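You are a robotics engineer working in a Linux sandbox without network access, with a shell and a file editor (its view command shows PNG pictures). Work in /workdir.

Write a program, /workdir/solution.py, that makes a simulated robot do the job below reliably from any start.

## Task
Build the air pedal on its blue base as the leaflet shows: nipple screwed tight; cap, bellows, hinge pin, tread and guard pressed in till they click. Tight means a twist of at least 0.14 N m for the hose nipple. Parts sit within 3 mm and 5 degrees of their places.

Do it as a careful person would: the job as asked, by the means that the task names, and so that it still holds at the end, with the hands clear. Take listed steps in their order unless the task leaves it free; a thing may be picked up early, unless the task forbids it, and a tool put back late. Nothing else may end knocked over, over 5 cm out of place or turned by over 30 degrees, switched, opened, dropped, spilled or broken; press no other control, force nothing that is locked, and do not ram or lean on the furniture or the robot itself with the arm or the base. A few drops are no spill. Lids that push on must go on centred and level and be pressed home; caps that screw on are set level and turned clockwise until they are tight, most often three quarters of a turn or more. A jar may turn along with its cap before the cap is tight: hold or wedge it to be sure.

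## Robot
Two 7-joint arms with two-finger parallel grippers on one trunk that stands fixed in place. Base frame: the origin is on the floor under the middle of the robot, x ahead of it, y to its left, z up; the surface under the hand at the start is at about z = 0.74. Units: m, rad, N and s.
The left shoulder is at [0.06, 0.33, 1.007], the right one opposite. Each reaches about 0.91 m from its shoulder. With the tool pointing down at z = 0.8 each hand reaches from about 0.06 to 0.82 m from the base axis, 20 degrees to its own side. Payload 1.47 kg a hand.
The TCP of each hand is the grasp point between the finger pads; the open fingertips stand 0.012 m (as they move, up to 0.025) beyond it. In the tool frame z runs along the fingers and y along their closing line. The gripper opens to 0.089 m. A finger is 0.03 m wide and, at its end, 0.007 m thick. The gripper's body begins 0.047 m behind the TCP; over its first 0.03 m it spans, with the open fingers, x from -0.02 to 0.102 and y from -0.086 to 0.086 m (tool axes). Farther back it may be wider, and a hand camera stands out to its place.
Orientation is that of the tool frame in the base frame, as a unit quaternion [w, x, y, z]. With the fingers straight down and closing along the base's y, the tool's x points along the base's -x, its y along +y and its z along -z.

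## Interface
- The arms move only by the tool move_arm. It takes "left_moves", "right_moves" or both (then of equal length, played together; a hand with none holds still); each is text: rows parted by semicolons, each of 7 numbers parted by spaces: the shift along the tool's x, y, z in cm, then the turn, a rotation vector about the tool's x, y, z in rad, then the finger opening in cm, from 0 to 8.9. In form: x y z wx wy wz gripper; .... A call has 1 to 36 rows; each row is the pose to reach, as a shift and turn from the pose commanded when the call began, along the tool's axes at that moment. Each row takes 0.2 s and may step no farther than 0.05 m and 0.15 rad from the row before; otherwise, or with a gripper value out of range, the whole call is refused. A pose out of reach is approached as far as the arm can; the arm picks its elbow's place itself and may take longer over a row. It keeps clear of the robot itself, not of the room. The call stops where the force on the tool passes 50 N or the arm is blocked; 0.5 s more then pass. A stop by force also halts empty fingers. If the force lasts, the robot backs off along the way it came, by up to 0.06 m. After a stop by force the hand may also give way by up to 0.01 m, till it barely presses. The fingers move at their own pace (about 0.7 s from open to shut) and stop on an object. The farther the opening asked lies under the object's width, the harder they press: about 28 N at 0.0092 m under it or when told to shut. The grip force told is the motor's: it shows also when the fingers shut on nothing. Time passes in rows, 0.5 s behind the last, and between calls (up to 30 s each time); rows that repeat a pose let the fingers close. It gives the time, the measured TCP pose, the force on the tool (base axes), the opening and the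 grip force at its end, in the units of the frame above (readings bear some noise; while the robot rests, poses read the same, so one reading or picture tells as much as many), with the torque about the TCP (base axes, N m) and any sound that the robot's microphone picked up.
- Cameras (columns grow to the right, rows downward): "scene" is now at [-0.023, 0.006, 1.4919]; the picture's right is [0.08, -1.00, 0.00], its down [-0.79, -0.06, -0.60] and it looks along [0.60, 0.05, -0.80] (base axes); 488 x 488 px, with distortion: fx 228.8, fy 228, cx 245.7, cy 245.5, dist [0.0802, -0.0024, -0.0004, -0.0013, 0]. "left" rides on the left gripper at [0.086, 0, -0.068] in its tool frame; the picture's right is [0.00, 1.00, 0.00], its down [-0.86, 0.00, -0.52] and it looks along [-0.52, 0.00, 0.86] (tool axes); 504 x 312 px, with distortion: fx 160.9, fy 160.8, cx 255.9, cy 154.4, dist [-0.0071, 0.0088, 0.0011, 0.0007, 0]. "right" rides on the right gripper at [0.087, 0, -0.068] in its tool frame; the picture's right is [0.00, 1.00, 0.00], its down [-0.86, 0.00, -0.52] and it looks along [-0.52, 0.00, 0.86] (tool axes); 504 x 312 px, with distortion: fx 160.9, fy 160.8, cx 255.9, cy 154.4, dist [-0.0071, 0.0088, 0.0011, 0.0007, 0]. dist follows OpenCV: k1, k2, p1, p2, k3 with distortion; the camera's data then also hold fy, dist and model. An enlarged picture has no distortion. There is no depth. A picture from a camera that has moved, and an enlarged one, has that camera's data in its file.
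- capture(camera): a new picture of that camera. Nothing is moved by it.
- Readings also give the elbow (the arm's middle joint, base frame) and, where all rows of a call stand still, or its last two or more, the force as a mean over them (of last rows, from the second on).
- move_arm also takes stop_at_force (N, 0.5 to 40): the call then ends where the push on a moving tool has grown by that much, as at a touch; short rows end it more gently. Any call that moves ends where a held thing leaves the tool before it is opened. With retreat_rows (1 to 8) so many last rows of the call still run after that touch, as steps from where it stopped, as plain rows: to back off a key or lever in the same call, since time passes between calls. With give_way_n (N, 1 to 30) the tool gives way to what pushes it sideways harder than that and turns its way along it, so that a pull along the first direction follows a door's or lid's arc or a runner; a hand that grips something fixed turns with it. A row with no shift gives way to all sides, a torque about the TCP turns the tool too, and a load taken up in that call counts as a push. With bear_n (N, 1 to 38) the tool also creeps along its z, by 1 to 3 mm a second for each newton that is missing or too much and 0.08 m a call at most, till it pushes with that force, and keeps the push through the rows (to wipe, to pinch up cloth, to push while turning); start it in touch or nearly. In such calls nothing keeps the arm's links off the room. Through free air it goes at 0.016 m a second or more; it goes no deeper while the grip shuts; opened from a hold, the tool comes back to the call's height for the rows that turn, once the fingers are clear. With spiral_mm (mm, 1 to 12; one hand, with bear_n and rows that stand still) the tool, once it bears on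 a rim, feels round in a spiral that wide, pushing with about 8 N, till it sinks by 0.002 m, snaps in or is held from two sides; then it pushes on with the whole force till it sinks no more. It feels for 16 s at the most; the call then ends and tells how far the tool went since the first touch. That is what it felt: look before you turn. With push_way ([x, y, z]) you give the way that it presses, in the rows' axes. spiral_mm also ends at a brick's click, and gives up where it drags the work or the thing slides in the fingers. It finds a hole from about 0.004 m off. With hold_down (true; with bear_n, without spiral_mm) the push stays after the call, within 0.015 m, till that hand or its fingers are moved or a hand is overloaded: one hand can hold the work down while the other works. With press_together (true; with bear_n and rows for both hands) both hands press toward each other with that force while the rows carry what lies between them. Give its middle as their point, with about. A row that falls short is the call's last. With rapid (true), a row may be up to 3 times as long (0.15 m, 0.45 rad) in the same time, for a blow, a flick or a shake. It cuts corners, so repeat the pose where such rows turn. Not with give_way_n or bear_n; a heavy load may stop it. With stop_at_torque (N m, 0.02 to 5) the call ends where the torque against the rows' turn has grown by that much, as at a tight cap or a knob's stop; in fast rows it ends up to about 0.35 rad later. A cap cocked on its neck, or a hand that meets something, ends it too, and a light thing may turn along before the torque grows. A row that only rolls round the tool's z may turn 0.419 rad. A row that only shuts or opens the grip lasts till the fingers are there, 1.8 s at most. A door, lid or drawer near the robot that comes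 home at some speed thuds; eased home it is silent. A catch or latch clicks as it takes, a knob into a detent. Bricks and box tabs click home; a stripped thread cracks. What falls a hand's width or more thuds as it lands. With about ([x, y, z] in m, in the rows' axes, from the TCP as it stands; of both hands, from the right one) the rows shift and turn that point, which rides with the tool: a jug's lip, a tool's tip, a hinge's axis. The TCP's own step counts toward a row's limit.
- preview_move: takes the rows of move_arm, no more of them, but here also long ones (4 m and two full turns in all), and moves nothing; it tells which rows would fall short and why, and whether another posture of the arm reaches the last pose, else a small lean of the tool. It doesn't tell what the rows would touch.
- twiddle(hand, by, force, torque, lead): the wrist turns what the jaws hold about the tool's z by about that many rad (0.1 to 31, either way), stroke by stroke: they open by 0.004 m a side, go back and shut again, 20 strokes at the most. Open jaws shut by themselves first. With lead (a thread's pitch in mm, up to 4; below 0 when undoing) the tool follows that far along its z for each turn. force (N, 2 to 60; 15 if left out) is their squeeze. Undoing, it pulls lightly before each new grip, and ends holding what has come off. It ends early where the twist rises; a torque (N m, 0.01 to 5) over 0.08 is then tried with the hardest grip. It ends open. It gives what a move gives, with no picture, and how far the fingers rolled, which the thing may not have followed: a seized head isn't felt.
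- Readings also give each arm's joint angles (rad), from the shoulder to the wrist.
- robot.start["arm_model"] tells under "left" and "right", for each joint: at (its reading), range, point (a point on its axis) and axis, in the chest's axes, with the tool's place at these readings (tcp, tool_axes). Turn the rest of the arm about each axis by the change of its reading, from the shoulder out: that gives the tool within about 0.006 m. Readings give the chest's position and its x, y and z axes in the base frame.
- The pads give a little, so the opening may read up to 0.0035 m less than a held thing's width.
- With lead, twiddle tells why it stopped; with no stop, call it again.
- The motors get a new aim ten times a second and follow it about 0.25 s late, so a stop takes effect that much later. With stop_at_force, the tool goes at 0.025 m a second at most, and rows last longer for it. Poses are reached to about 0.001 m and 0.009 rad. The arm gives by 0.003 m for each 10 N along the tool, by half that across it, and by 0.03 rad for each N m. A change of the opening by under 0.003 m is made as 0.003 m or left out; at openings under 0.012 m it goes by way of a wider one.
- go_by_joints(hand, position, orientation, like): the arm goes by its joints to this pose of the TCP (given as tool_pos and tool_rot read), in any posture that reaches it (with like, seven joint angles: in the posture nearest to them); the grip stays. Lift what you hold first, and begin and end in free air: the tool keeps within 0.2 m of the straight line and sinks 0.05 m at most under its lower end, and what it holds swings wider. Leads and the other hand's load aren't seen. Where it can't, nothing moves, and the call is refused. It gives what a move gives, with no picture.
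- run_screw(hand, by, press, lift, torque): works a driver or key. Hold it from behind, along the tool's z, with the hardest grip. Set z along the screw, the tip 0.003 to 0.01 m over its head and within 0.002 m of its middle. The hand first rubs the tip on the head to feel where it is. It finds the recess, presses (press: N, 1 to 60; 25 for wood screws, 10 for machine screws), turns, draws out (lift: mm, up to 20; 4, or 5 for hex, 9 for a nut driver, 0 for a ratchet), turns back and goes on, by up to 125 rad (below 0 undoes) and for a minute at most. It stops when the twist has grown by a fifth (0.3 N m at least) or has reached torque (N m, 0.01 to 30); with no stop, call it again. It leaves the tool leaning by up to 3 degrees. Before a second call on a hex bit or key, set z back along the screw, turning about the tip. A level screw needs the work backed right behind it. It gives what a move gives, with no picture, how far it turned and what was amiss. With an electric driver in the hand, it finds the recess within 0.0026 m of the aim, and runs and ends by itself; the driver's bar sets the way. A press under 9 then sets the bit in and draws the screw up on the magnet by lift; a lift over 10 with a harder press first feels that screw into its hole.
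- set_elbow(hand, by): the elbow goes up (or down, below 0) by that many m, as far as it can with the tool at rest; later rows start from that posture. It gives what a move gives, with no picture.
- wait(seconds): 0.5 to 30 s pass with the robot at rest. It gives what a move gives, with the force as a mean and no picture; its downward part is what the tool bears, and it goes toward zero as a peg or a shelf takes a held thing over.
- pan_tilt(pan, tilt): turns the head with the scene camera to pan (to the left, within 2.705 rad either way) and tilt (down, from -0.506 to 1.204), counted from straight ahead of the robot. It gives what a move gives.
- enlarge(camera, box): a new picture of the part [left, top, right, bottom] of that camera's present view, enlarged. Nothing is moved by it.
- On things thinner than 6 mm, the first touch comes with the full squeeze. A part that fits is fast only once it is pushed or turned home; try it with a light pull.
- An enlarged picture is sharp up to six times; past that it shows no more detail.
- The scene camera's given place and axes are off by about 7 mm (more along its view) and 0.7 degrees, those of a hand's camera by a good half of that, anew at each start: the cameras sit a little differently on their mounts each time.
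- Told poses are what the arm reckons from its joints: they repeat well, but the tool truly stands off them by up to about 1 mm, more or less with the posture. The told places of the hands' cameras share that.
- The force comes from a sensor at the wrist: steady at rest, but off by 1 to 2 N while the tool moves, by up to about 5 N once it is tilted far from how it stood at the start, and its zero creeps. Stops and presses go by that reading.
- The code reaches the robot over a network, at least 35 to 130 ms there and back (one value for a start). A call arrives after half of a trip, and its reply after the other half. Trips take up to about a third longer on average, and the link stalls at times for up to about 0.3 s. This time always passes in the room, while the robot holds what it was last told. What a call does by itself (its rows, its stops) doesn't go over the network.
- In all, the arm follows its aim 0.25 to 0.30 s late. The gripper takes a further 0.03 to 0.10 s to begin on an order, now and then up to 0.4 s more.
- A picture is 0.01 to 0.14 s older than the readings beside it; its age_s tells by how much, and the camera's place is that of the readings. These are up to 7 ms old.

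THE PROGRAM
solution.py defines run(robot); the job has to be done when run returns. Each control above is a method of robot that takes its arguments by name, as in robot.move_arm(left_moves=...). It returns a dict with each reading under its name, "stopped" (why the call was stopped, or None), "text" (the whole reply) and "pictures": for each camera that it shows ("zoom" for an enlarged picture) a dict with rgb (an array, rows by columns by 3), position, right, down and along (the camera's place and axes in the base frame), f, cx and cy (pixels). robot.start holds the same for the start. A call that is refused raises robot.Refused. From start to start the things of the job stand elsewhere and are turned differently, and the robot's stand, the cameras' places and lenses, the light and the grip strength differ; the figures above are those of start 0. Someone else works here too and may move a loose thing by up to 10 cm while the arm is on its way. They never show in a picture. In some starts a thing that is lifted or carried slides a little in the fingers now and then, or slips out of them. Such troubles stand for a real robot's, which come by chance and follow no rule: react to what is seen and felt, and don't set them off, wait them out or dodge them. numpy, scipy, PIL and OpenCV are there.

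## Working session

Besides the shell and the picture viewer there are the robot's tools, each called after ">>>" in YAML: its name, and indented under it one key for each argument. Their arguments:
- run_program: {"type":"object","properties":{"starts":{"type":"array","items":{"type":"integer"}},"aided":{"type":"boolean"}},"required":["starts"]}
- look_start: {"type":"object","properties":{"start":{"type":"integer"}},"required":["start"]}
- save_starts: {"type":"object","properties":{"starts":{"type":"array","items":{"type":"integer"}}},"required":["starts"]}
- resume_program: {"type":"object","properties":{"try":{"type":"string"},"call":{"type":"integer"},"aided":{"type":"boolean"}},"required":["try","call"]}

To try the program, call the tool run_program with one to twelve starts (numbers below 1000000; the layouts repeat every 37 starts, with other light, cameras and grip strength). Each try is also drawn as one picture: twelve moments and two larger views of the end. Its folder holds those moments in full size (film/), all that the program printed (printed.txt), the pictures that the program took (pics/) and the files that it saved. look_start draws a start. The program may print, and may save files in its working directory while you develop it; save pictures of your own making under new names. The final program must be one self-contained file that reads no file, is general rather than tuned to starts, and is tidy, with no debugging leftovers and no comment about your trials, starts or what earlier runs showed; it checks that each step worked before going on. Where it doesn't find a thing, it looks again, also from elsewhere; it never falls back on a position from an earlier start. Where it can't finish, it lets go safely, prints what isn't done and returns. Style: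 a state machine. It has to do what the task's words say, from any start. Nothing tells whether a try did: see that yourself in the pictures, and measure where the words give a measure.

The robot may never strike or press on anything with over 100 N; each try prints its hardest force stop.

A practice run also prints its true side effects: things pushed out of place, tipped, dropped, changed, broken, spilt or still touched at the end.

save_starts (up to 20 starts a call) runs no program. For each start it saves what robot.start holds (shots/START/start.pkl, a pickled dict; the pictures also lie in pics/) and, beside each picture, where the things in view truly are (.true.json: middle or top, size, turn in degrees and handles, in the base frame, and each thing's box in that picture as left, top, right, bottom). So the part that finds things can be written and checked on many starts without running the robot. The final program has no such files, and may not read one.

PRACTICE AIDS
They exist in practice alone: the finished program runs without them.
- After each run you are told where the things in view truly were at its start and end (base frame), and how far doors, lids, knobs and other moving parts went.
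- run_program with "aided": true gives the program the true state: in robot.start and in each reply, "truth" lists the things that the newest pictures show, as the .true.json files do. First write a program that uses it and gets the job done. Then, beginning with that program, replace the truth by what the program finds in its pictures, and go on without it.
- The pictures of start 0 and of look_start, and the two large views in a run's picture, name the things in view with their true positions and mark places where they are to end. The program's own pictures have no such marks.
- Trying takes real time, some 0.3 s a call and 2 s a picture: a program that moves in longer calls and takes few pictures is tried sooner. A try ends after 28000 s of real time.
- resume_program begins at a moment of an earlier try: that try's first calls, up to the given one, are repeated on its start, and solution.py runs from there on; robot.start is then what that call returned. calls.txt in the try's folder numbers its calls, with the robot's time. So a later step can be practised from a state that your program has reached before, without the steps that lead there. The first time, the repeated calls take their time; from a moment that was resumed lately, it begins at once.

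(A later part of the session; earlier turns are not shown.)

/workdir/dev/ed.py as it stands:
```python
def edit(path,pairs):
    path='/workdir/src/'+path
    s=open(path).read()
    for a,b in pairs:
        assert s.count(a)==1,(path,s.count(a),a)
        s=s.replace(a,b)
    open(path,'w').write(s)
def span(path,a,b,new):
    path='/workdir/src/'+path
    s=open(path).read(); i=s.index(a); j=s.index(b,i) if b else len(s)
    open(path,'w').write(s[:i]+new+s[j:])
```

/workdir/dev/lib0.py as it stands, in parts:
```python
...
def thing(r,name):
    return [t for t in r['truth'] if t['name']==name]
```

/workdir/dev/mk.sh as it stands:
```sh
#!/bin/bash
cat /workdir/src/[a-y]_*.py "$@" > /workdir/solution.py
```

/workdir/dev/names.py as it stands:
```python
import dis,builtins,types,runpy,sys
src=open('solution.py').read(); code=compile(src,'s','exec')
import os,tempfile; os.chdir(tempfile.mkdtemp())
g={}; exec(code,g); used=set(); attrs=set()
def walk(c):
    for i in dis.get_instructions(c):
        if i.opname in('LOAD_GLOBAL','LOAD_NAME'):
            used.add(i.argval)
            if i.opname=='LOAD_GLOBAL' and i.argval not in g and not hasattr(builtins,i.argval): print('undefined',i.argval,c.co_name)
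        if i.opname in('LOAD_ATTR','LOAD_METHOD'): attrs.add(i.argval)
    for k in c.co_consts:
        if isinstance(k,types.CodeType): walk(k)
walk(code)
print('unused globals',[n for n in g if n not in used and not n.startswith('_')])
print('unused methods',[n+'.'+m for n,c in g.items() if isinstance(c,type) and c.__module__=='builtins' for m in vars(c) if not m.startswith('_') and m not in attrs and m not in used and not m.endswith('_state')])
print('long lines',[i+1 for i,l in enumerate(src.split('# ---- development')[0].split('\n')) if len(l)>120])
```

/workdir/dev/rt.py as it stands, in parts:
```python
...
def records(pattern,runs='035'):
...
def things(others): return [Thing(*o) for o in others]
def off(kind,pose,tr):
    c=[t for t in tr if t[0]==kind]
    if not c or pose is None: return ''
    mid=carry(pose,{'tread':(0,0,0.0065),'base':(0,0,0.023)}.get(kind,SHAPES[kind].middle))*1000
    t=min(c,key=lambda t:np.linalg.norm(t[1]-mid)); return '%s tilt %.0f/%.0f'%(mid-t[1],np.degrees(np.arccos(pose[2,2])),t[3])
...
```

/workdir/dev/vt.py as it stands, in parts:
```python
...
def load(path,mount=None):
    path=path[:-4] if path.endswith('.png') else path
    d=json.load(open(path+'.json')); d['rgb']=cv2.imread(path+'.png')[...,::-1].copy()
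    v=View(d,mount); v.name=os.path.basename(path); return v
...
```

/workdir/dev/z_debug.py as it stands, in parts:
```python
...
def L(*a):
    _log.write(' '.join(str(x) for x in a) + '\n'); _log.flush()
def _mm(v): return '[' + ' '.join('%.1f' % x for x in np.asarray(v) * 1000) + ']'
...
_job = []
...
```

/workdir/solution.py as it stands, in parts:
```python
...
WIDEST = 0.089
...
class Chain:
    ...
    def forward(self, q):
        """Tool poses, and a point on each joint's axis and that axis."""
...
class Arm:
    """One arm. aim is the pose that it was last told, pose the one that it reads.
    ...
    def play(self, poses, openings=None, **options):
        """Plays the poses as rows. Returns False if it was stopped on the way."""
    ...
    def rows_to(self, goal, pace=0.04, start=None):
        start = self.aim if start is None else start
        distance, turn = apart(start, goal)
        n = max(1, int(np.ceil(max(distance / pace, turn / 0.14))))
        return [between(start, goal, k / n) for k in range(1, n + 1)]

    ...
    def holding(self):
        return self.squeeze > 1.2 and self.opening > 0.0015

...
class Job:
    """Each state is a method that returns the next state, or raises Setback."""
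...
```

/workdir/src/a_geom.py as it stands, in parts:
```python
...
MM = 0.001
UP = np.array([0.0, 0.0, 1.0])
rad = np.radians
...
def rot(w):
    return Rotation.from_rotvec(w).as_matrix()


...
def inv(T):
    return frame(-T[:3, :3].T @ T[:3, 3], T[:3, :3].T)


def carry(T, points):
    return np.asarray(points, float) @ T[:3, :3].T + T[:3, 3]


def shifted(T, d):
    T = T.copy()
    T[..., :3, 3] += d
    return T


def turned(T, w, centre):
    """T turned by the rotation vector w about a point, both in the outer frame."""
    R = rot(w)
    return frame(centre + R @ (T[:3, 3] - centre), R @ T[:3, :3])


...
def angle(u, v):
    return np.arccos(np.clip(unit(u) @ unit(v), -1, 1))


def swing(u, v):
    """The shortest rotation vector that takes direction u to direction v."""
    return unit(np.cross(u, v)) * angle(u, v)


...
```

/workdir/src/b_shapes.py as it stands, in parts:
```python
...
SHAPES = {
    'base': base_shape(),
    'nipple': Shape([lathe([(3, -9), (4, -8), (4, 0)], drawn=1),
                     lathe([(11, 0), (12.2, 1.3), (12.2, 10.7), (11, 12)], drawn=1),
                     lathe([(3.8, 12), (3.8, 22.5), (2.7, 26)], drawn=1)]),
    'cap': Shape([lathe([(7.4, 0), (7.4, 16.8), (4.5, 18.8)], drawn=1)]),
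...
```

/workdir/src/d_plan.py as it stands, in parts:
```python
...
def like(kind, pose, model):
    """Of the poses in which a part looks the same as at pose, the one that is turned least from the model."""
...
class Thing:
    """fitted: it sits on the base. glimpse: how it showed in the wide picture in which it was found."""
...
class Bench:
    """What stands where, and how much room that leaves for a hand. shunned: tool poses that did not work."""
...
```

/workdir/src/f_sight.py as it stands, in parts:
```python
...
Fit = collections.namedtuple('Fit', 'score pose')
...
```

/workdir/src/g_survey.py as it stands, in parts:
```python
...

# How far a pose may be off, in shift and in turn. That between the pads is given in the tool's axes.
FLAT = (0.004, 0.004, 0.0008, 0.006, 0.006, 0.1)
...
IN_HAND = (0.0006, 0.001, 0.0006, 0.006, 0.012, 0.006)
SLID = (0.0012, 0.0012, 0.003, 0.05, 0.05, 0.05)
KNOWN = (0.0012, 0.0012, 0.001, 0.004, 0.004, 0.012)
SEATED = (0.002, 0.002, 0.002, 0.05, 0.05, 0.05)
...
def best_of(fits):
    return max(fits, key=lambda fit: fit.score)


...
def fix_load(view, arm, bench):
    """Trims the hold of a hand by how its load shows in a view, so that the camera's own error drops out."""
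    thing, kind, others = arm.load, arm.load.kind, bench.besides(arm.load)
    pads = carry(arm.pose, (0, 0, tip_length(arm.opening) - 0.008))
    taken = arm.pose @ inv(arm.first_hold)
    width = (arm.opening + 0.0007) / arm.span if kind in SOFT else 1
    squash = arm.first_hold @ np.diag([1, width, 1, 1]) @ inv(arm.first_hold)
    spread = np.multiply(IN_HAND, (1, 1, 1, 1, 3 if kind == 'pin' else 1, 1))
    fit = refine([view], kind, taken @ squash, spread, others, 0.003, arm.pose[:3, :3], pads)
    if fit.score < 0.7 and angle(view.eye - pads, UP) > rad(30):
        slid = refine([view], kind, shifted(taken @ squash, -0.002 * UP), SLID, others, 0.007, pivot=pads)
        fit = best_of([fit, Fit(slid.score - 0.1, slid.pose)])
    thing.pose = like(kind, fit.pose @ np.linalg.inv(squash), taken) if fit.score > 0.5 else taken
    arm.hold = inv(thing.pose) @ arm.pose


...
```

View /tmp/m.png

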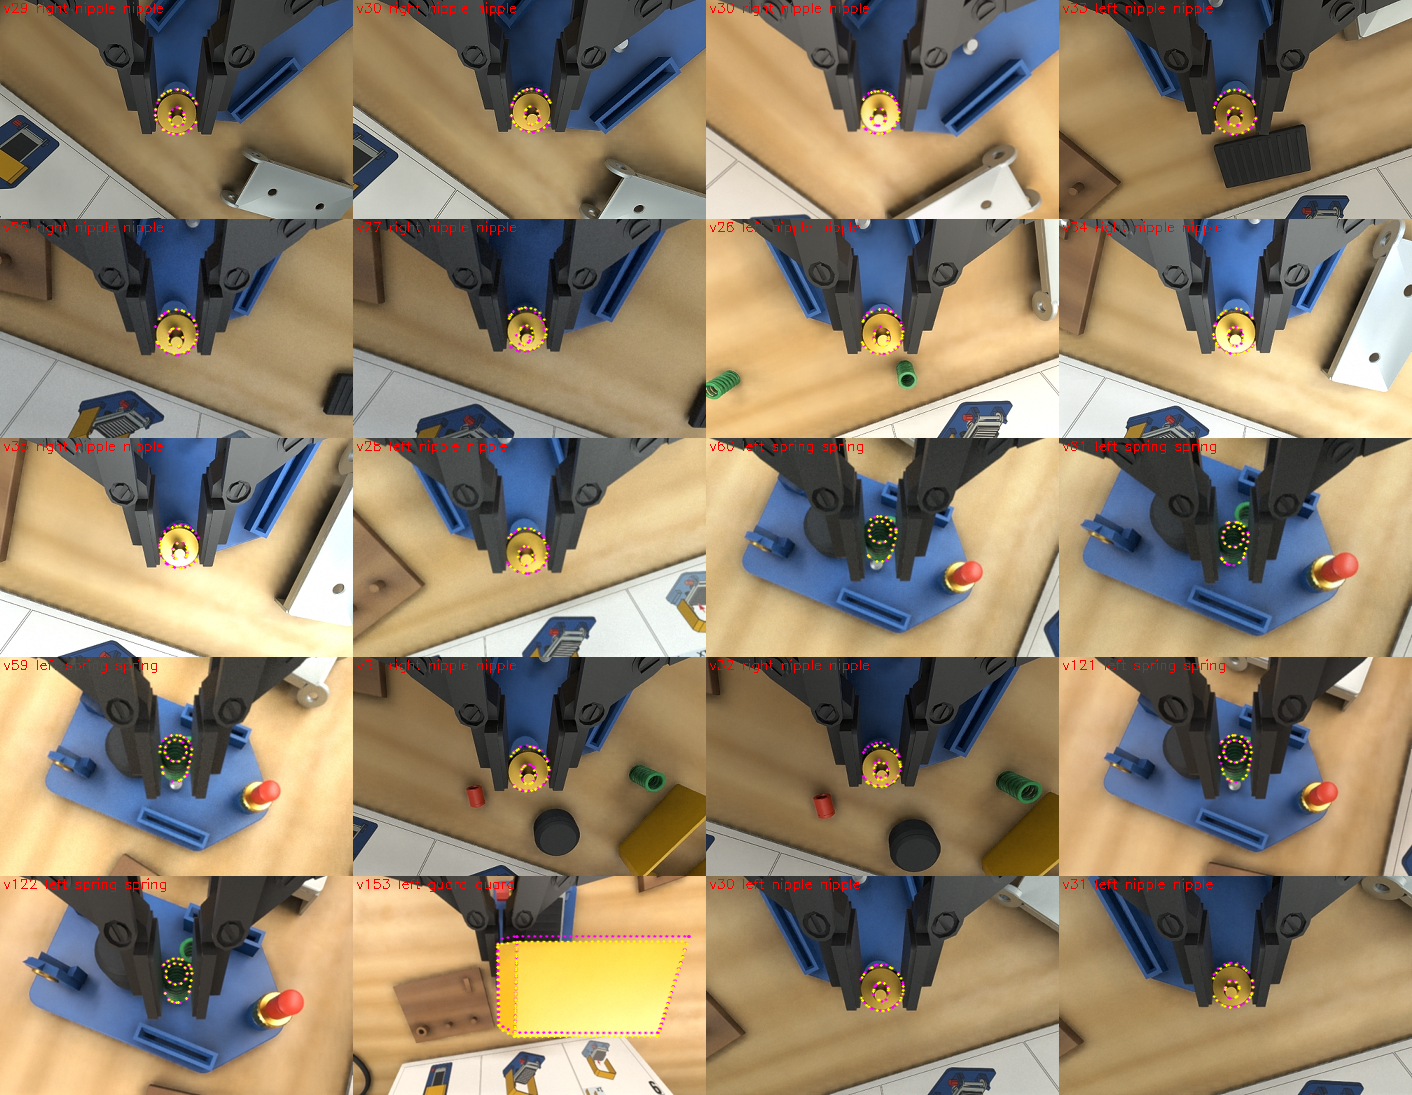

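```bash
cd /workdir && python3 - <<'E'
import sys; sys.path.insert(0,'dev')
from ed import *
edit('g_survey.py',[('''    if fit.score < 0.7 and angle(view.eye - pads, UP) > rad(30):
        slid = refine([view], kind, shifted(taken @ squash, -0.002 * UP), SLID, others, 0.007, pivot=pads)
        fit = best_of([fit, Fit(slid.score - 0.1, slid.pose)])
''','''    for way in (arm.pose[:3, 2], -UP):
        # It may have slid along the fingers or down; a slide along the line of sight cannot be measured.
        if fit.score < 0.7 and angle(pads - view.eye, way) > rad(30):
            axes = rot(swing(arm.pose[:3, 2], way)) @ arm.pose[:3, :3]
            slid = refine([view], kind, shifted(taken @ squash, 0.002 * way), SLID, others, 0.007, axes, pads)
            fit = best_of([fit, Fit(slid.score - 0.1, slid.pose)])
'''),("SLID = (0.0012, 0.0012, 0.003, 0.05, 0.05, 0.05)","SLID = (0.0008, 0.0012, 0.003, 0.05, 0.05, 0.05)")])
E
cat dev/ld.py | head; cat > /tmp/d.py <<'E'
import sys; RUNS=sys.argv[1:]; sys.argv=sys.argv[:1]
exec(open('/workdir/dev/rt.py').read())
def err(o): return np.array(o[1:o.index(']')].split(),float)
E=[]
for runs in RUNS:
  last=None
  for s,v,m,tr in records(r'\s+load v(\d+) (\w+) ([\d.]+)/([\d.]+) in tool \[(.*)\]\[(.*)\]',runs):
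    _,kind,pose,others=[x for x in v.drawn if x[0]=='load'][0]
    if last!=(s,v.n-1):
        P=inv(v.hand[0])@pose; mid=carry(P,SHAPES[kind].middle)
        P=shifted(turned(P,-rad(np.array(m.group(6).split(),float)),mid),-np.array(m.group(5).split(),float)*MM); first=inv(P); n=0
    last=(s,v.n); n+=1
    if n>2 or not off(kind,pose,tr) or float(m.group(3))>=0.72: continue
    t=Thing(kind,pose); b=Bench(); b.things=things(others)+[t]
    arm=types.SimpleNamespace(load=t,pose=v.hand[0],opening=v.hand[1],first_hold=first,span={'bellows':0.044,'tread':0.048}.get(kind,v.hand[1]))
    sc=[]; R=refine
    def refine(*a,**k): f=R(*a,**k); sc.append(round(float(f.score),2)); return f
    fix_load(v,arm,b); refine=R
    a,c=err(off(kind,pose,tr)),err(off(kind,t.pose,tr)); E.append((np.linalg.norm(a),np.linalg.norm(c)))
    if abs(E[-1][0]-E[-1][1])>0.8: print(runs,s,v.n,kind,m.group(3),m.group(4),sc,off(kind,pose,tr),'->',off(kind,t.pose,tr),flush=True)
print(len(E),np.percentile(E,[50,90,99],axis=0).round(2).tolist())
E
(python3 /tmp/d.py 038 046 > /tmp/d1.txt &  python3 /tmp/d.py 040 044 > /tmp/d2.txt; wait); cat /tmp/d1.txt /tmp/d2.txt
```

```text
import sys,json,glob,os,pickle,time
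sys.path.insert(0,'/workdir')
for f in sorted(glob.glob('/workdir/src/[a-y]_*.py')): exec(compile(open(f).read(),f,'exec'))
np.set_printoptions(precision=4,suppress=True,linewidth=170)
class Fake:
    class Refused(Exception): pass
    def __init__(s,n): s.start=pickle.load(open(f'/workdir/shots/{n}/start.pkl','rb'))
exec(open('/workdir/dev/truthpose.py').read())
from tr import truth
_s=open('/workdir/dev/vt.py').read(); exec(_s[_s.index('def load'):])
038 6 101 tread 0.69 0.79 [0.68, 0.74, 0.74] [-2.   0.7 -0.6] tilt 1/1 -> [-1.1  0.8  0.1] tilt 1/1
038 7 41 cap 0.67 0.80 [0.67, 0.68, 0.71] [ 2.  -0.4  0.6] tilt 1/1 -> [0.8 0.2 0.8] tilt 0/1
046 100007 30 nipple 0.44 0.44 [0.44, 0.68] [-2.7  1.1  2.7] tilt 0/4 -> [-0.6 -0.4  1.1] tilt 2/4
156 [[1.23, 1.16], [1.98, 1.98], [2.98, 2.68]]
040 22 35 cap 0.47 0.67 [0.47, 0.74, 0.67] [-0.4  1.3  0.1] tilt 1/0 -> [-0.1  2.7 -0.1] tilt 1/0
044 14 41 cap 0.71 0.71 [0.63, 0.73, 0.72] [-0.1 -0.5  0.6] tilt 1/1 -> [-0.2  0.6 -2. ] tilt 2/1
044 14 76 treadle 0.60 0.75 [0.6, 0.74, 0.75] [-0.6  0.3  0.8] tilt 2/2 -> [-0.5  0.   1.9] tilt 1/2
044 16 31 nipple 0.54 0.54 [0.54, 0.64] [ 0.9 -0.1 -1.3] tilt 0/1 -> [ 1.9  0.2 -3.3] tilt 2/1
044 2 153 guard 0.52 0.52 [0.52, 0.89] [-2.   0.8 -0.7] tilt 1/1 -> [ 0.2  0.6 -0.8] tilt 1/1
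044 34 48 bellows 0.21 0.63 [0.13, 0.52, 0.6] [ 0.3 -0.3  0.5] tilt 1/0 -> [ 1.8 -0.5  4.3] tilt 1/0
235 [[1.26, 1.23], [2.09, 2.16], [2.72, 2.88]]
```

```bash
cd /workdir && python3 - <<'E'
import sys; sys.path.insert(0,'dev')
from ed import *
s=open('src/g_survey.py').read()
a=s.index("    for way in (arm.pose[:3, 2], -UP):"); b=s.index("    thing.pose = like(kind, fit.pose @ np.linalg.inv(squash)")
s=s[:a]+'''    if fit.score < 0.7:
        # It may have slid down. Seen from above, only a slide along the fingers can be measured, and less surely.
        way, doubt = (-UP, 0.1) if angle(view.eye - pads, UP) > rad(30) else (arm.pose[:3, 2], 0.17)
        start, axes = shifted(taken @ squash, 0.002 * way), rot(swing(UP, -way))
        slid = refine([view], kind, start, SLID, others, 0.007, axes, pads)
        fit = best_of([fit, Fit(slid.score - doubt, slid.pose)])
'''+s[b:]
s=s.replace("SLID = (0.0008,","SLID = (0.0012,")
open('src/g_survey.py','w').write(s)
E
(python3 /tmp/d.py 038 046 > /tmp/d1.txt &  python3 /tmp/d.py 040 044 > /tmp/d2.txt; wait); cat /tmp/d1.txt /tmp/d2.txt
```

```text
038 6 101 tread 0.69 0.79 [0.68, 0.77] [-2.   0.7 -0.6] tilt 1/1 -> [-1.1  0.8  0.1] tilt 1/1
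156 [[1.23, 1.16], [1.98, 2.02], [2.98, 3.2]]
040 22 52 spring 0.66 0.75 [0.64, 0.75] [-1.3 -1.4 -0.4] tilt 1/0 -> [-0.1 -0.2 -1.1] tilt 3/0
044 10 45 bellows 0.63 0.71 [0.61, 0.71] [-0.7 -0.2 -0.1] tilt 0/0 -> [-1.4 -0.2 -1. ] tilt 0/0
044 14 41 cap 0.71 0.71 [0.63, 0.73] [-0.1 -0.5  0.6] tilt 1/1 -> [-0.1 -0.6 -1.6] tilt 1/1
044 14 76 treadle 0.60 0.75 [0.6, 0.75] [-0.6  0.3  0.8] tilt 2/2 -> [-0.5  0.   1.9] tilt 1/2
044 2 153 guard 0.52 0.52 [0.52, 0.89] [-2.   0.8 -0.7] tilt 1/1 -> [ 0.2  0.5 -0.8] tilt 1/1
044 33 51 cap 0.64 0.64 [0.53, 0.58] [0.5 0.6 0.4] tilt 2/1 -> [ 0.2  0.4 -1.7] tilt 2/1
235 [[1.26, 1.26], [2.09, 2.13], [2.72, 2.68]]
```

```bash
cd /workdir && sed 's/if abs(E\[-1\]\[0\]-E\[-1\]\[1\])>0.8/if kind=="nipple"/; s/n>2 or/n>9 or/' /tmp/d.py > /tmp/e.py; python3 /tmp/e.py 046 | grep 100007
```

```text
046 100007 30 nipple 0.44 0.44 [0.44, 0.63] [-2.7  1.1  2.7] tilt 0/4 -> [-2.7  1.1  2.7] tilt 0/4
046 100007 31 nipple 0.43 0.43 [0.43, 0.54] [-2.4  1.1  2. ] tilt 0/4 -> [-2.5  1.2  2.1] tilt 0/4
046 100007 32 nipple 0.42 0.42 [0.42, 0.58] [-3.4  1.2  2.5] tilt 0/4 -> [-3.4  1.1  2.5] tilt 0/4
046 100007 33 nipple 0.44 0.44 [0.44, 0.58] [-3.1  1.   2.6] tilt 0/3 -> [-3.2  1.2  2.6] tilt 0/3
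046 100007 34 nipple 0.42 0.42 [0.41, 0.55] [-2.4  1.8  2.1] tilt 0/4 -> [-2.5  2.   1.9] tilt 0/4
046 100007 35 nipple 0.50 0.50 [0.48, 0.59] [-2.5  1.9  2.7] tilt 0/4 -> [-2.7  1.9  2.6] tilt 0/4
046 100007 36 nipple 0.42 0.42 [0.41, 0.58] [-3.3  1.4  2.8] tilt 1/4 -> [-3.5  1.5  2.8] tilt 1/4
046 100007 37 nipple 0.44 0.44 [0.42, 0.58] [-2.8  1.5  1.9] tilt 0/4 -> [-3.2  1.9  2.1] tilt 0/4
046 100007 38 nipple 0.42 0.42 [0.4, 0.58] [-2.7  0.7  2.7] tilt 0/4 -> [-2.8  1.2  2.9] tilt 0/4
046 100007 49 nipple 0.67 0.69 [0.68, 0.69] [-0.7  0.3  0.8] tilt 0/0 -> [-0.7  0.3  0.8] tilt 0/0
046 100007 50 nipple 0.68 0.68 [0.67, 0.68] [-0.2 -0.3  0.4] tilt 0/0 -> [-0.3 -0.3  0.4] tilt 0/0
```

```bash
cd /workdir && python3 - <<'E'
s=open('src/g_survey.py').read()
a=s.index("    if fit.score < 0.7:\n        # It may have slid"); b=s.index("    thing.pose = like(kind, fit.pose @ np.linalg.inv(squash)")
s=s[:a]+'''    if fit.score < 0.7 and angle(view.eye - pads, UP) > rad(30):
        slid = refine([view], kind, shifted(taken @ squash, -0.002 * UP), SLID, others, 0.007, pivot=pads)
        fit = best_of([fit, Fit(slid.score - 0.1, slid.pose)])
    elif fit.score < 0.7:
        # Seen from above, only a slide along the fingers can be measured.
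        slid = refine([view], kind, taken @ squash, DRAWN_OUT, others, 0.007, arm.pose[:3, :3], pads)
        fit = best_of([fit, Fit(slid.score - 0.05, slid.pose)])
'''+s[b:]
s=s.replace("KNOWN = (","DRAWN_OUT = (0.0003, 0.001, 0.003, 0.01, 0.05, 0.01)\nKNOWN = (")
open('src/g_survey.py','w').write(s)
E
(python3 /tmp/d.py 038 046 > /tmp/d1.txt; python3 /tmp/e.py 046 | grep 100007 >> /tmp/d1.txt )&  python3 /tmp/d.py 040 044 > /tmp/d2.txt; wait; cat /tmp/d1.txt /tmp/d2.txt
```

```text
038 6 101 tread 0.69 0.79 [0.68, 0.77] [-2.   0.7 -0.6] tilt 1/1 -> [-1.1  0.8  0.1] tilt 1/1
046 100007 30 nipple 0.44 0.44 [0.44, 0.6] [-2.7  1.1  2.7] tilt 0/4 -> [-0.7 -0.4  1.2] tilt 1/4
046 100007 31 nipple 0.43 0.43 [0.43, 0.57] [-2.4  1.1  2. ] tilt 0/4 -> [-0.5 -0.2  0.6] tilt 2/4
156 [[1.23, 1.16], [1.98, 1.99], [2.98, 2.42]]
046 100007 30 nipple 0.44 0.44 [0.44, 0.6] [-2.7  1.1  2.7] tilt 0/4 -> [-0.7 -0.4  1.2] tilt 1/4
046 100007 31 nipple 0.43 0.43 [0.43, 0.57] [-2.4  1.1  2. ] tilt 0/4 -> [-0.5 -0.2  0.6] tilt 2/4
046 100007 32 nipple 0.42 0.42 [0.42, 0.53] [-3.4  1.2  2.5] tilt 0/4 -> [-3.4  1.1  2.5] tilt 0/4
046 100007 33 nipple 0.44 0.44 [0.44, 0.58] [-3.1  1.   2.6] tilt 0/3 -> [-1.2 -0.3  1.1] tilt 1/3
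046 100007 34 nipple 0.42 0.42 [0.41, 0.56] [-2.4  1.8  2.1] tilt 0/4 -> [-0.4  0.5  0.5] tilt 2/4
046 100007 35 nipple 0.50 0.50 [0.48, 0.57] [-2.5  1.9  2.7] tilt 0/4 -> [-0.6  0.4  1.2] tilt 2/4
046 100007 36 nipple 0.42 0.42 [0.41, 0.57] [-3.3  1.4  2.8] tilt 1/4 -> [-1.3  0.   1.3] tilt 2/4
046 100007 37 nipple 0.44 0.44 [0.42, 0.66] [-2.8  1.5  1.9] tilt 0/4 -> [-1.   0.3  0.6] tilt 2/4
046 100007 38 nipple 0.42 0.42 [0.4, 0.63] [-2.7  0.7  2.7] tilt 0/4 -> [-0.6 -0.4  1.4] tilt 2/4
046 100007 49 nipple 0.67 0.69 [0.68, 0.69] [-0.7  0.3  0.8] tilt 0/0 -> [-0.7  0.3  0.8] tilt 0/0
046 100007 50 nipple 0.68 0.68 [0.67, 0.68] [-0.2 -0.3  0.4] tilt 0/0 -> [-0.3 -0.3  0.4] tilt 0/0
040 22 52 spring 0.66 0.75 [0.64, 0.75] [-1.3 -1.4 -0.4] tilt 1/0 -> [-0.1 -0.2 -1.1] tilt 3/0
044 10 45 bellows 0.63 0.71 [0.61, 0.71] [-0.7 -0.2 -0.1] tilt 0/0 -> [-1.4 -0.2 -1. ] tilt 0/0
044 14 41 cap 0.71 0.71 [0.63, 0.73] [-0.1 -0.5  0.6] tilt 1/1 -> [-0.1 -0.6 -1.6] tilt 1/1
044 14 76 treadle 0.60 0.75 [0.6, 0.75] [-0.6  0.3  0.8] tilt 2/2 -> [-0.5  0.   1.9] tilt 1/2
044 16 31 nipple 0.54 0.54 [0.54, 0.6] [ 0.9 -0.1 -1.3] tilt 0/1 -> [ 1.4  0.1 -2.3] tilt 0/1
044 33 51 cap 0.64 0.64 [0.53, 0.58] [0.5 0.6 0.4] tilt 2/1 -> [ 0.2  0.4 -1.7] tilt 2/1
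044 5 27 nipple 0.59 0.59 [0.55, 0.61] [-0.7 -0.9  1.2] tilt 0/0 -> [-1.3 -1.2  2.7] tilt 1/0
235 [[1.26, 1.27], [2.09, 2.16], [2.72, 2.77]]
```

```bash
cd /workdir && python3 - <<'E'
s=open('src/g_survey.py').read()
a=s.index("    if fit.score < 0.7 and angle(view.eye - pads"); b=s.index("    thing.pose = like(kind, fit.pose @ np.linalg.inv(squash)")
s=s[:a]+'''    if fit.score < 0.7:
        # It may have slid down. Seen from above, only a slide along the fingers can be measured.
        if angle(view.eye - pads, UP) > rad(30):
            slid = refine([view], kind, shifted(taken @ squash, -0.002 * UP), SLID, others, 0.007, pivot=pads)
        else:
            slid = refine([view], kind, taken @ squash, DRAWN_OUT, others, 0.007, arm.pose[:3, :3], pads)
        fit = slid if slid.score > fit.score + 0.1 else fit
'''+s[b:]
s=s.replace("# How far a pose may be off, in shift and in turn. That between the pads is given in the tool's axes.","# How far a pose may be off, in shift and in turn. IN_HAND and DRAWN_OUT are given in the tool's axes.")
open('src/g_survey.py','w').write(s)
E
(python3 /tmp/d.py 038 046 > /tmp/d1.txt )&  python3 /tmp/d.py 040 044 > /tmp/d2.txt; wait; cat /tmp/d1.txt /tmp/d2.txt
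cat > dev/z_drop.py <<'E'


# ---- development only: extra drops, to practise the recovery ----
import random as _random
_rng = _random.Random(_os.getcwd() + str(_time.time())); _drops = collections.Counter()
def _due(arm, p):
    j = _job[0]
    if arm.load and arm.holding() and _drops[j.done] < 2 and _rng.random() < p * (0.4 if _drops[j.done] else 1):
        _drops[j.done] += 1; L('## DROP', arm.load.kind, 'from', _mm(arm.load.middle)); print('(dev drop: %s)' % arm.load.kind); return True
def _drop(arm, rows, k):
    asked = arm.asked; rows = (rows + [rows[-1]] * 4)[:k + 3]
    arm.play(rows, [asked] * k + [min(arm.opening + 0.008, WIDEST)] * 3); arm.play([arm.aim] * 2, asked)
    L('## dropped at', _mm(arm.pose[:3, 3]))
_swing = Arm.swing_to
def swing_to(self, goal, posture):
    if _due(self, 0.22):
        rows = [self.aim]
        for pose in [*self.chain.forward(np.linspace(self.joints, posture, 4))[0][1:-1], goal]:
            rows += self.rows_to(pose, start=rows[-1])
        _drop(self, rows[1:], _rng.randrange(len(rows) - 1)); self.stopped = 'dev drop'
        return False
    return _swing(self, goal, posture)
Arm.swing_to = swing_to
_check = Job.check_load
def check_load(self):
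    import sys as _s
    if _s._getframe(1).f_code.co_name != 'feel_in' and _due(self.arm, 0.07): _drop(self.arm, [self.arm.aim], 0)
    _check(self)
Job.check_load = check_load
E
bash dev/mk.sh dev/z_debug.py dev/z_drop.py; python3 -c "
import ast;ast.parse(open('solution.py').read())"; python3 dev/names.py
```

```text
038 6 101 tread 0.69 0.79 [0.68, 0.77] [-2.   0.7 -0.6] tilt 1/1 -> [-1.1  0.8  0.1] tilt 1/1
046 100007 30 nipple 0.44 0.44 [0.44, 0.6] [-2.7  1.1  2.7] tilt 0/4 -> [-0.7 -0.4  1.2] tilt 1/4
046 100007 31 nipple 0.43 0.43 [0.43, 0.57] [-2.4  1.1  2. ] tilt 0/4 -> [-0.5 -0.2  0.6] tilt 2/4
156 [[1.23, 1.16], [1.98, 1.99], [2.98, 2.42]]
040 22 52 spring 0.66 0.75 [0.64, 0.75] [-1.3 -1.4 -0.4] tilt 1/0 -> [-0.1 -0.2 -1.1] tilt 3/0
044 10 45 bellows 0.63 0.71 [0.61, 0.71] [-0.7 -0.2 -0.1] tilt 0/0 -> [-1.4 -0.2 -1. ] tilt 0/0
044 14 41 cap 0.71 0.71 [0.63, 0.73] [-0.1 -0.5  0.6] tilt 1/1 -> [-0.1 -0.6 -1.6] tilt 1/1
044 14 76 treadle 0.60 0.75 [0.6, 0.75] [-0.6  0.3  0.8] tilt 2/2 -> [-0.5  0.   1.9] tilt 1/2
044 33 51 cap 0.64 0.64 [0.53, 0.58] [0.5 0.6 0.4] tilt 2/1 -> [ 0.2  0.4 -1.7] tilt 2/1
235 [[1.26, 1.26], [2.09, 2.13], [2.72, 2.68]]
unused globals ['run']
unused methods []
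long lines []
```

```bash
cd /workdir && rm dev/z_drop.py && bash dev/mk.sh dev/z_debug.py && ! grep -q 'dev drop' solution.py && python3 dev/names.py && df -h /workdir | tail -1
```

```text
unused globals ['run']
unused methods []
long lines []
/dev/vda        252G  6.3G   75G   8% /
```

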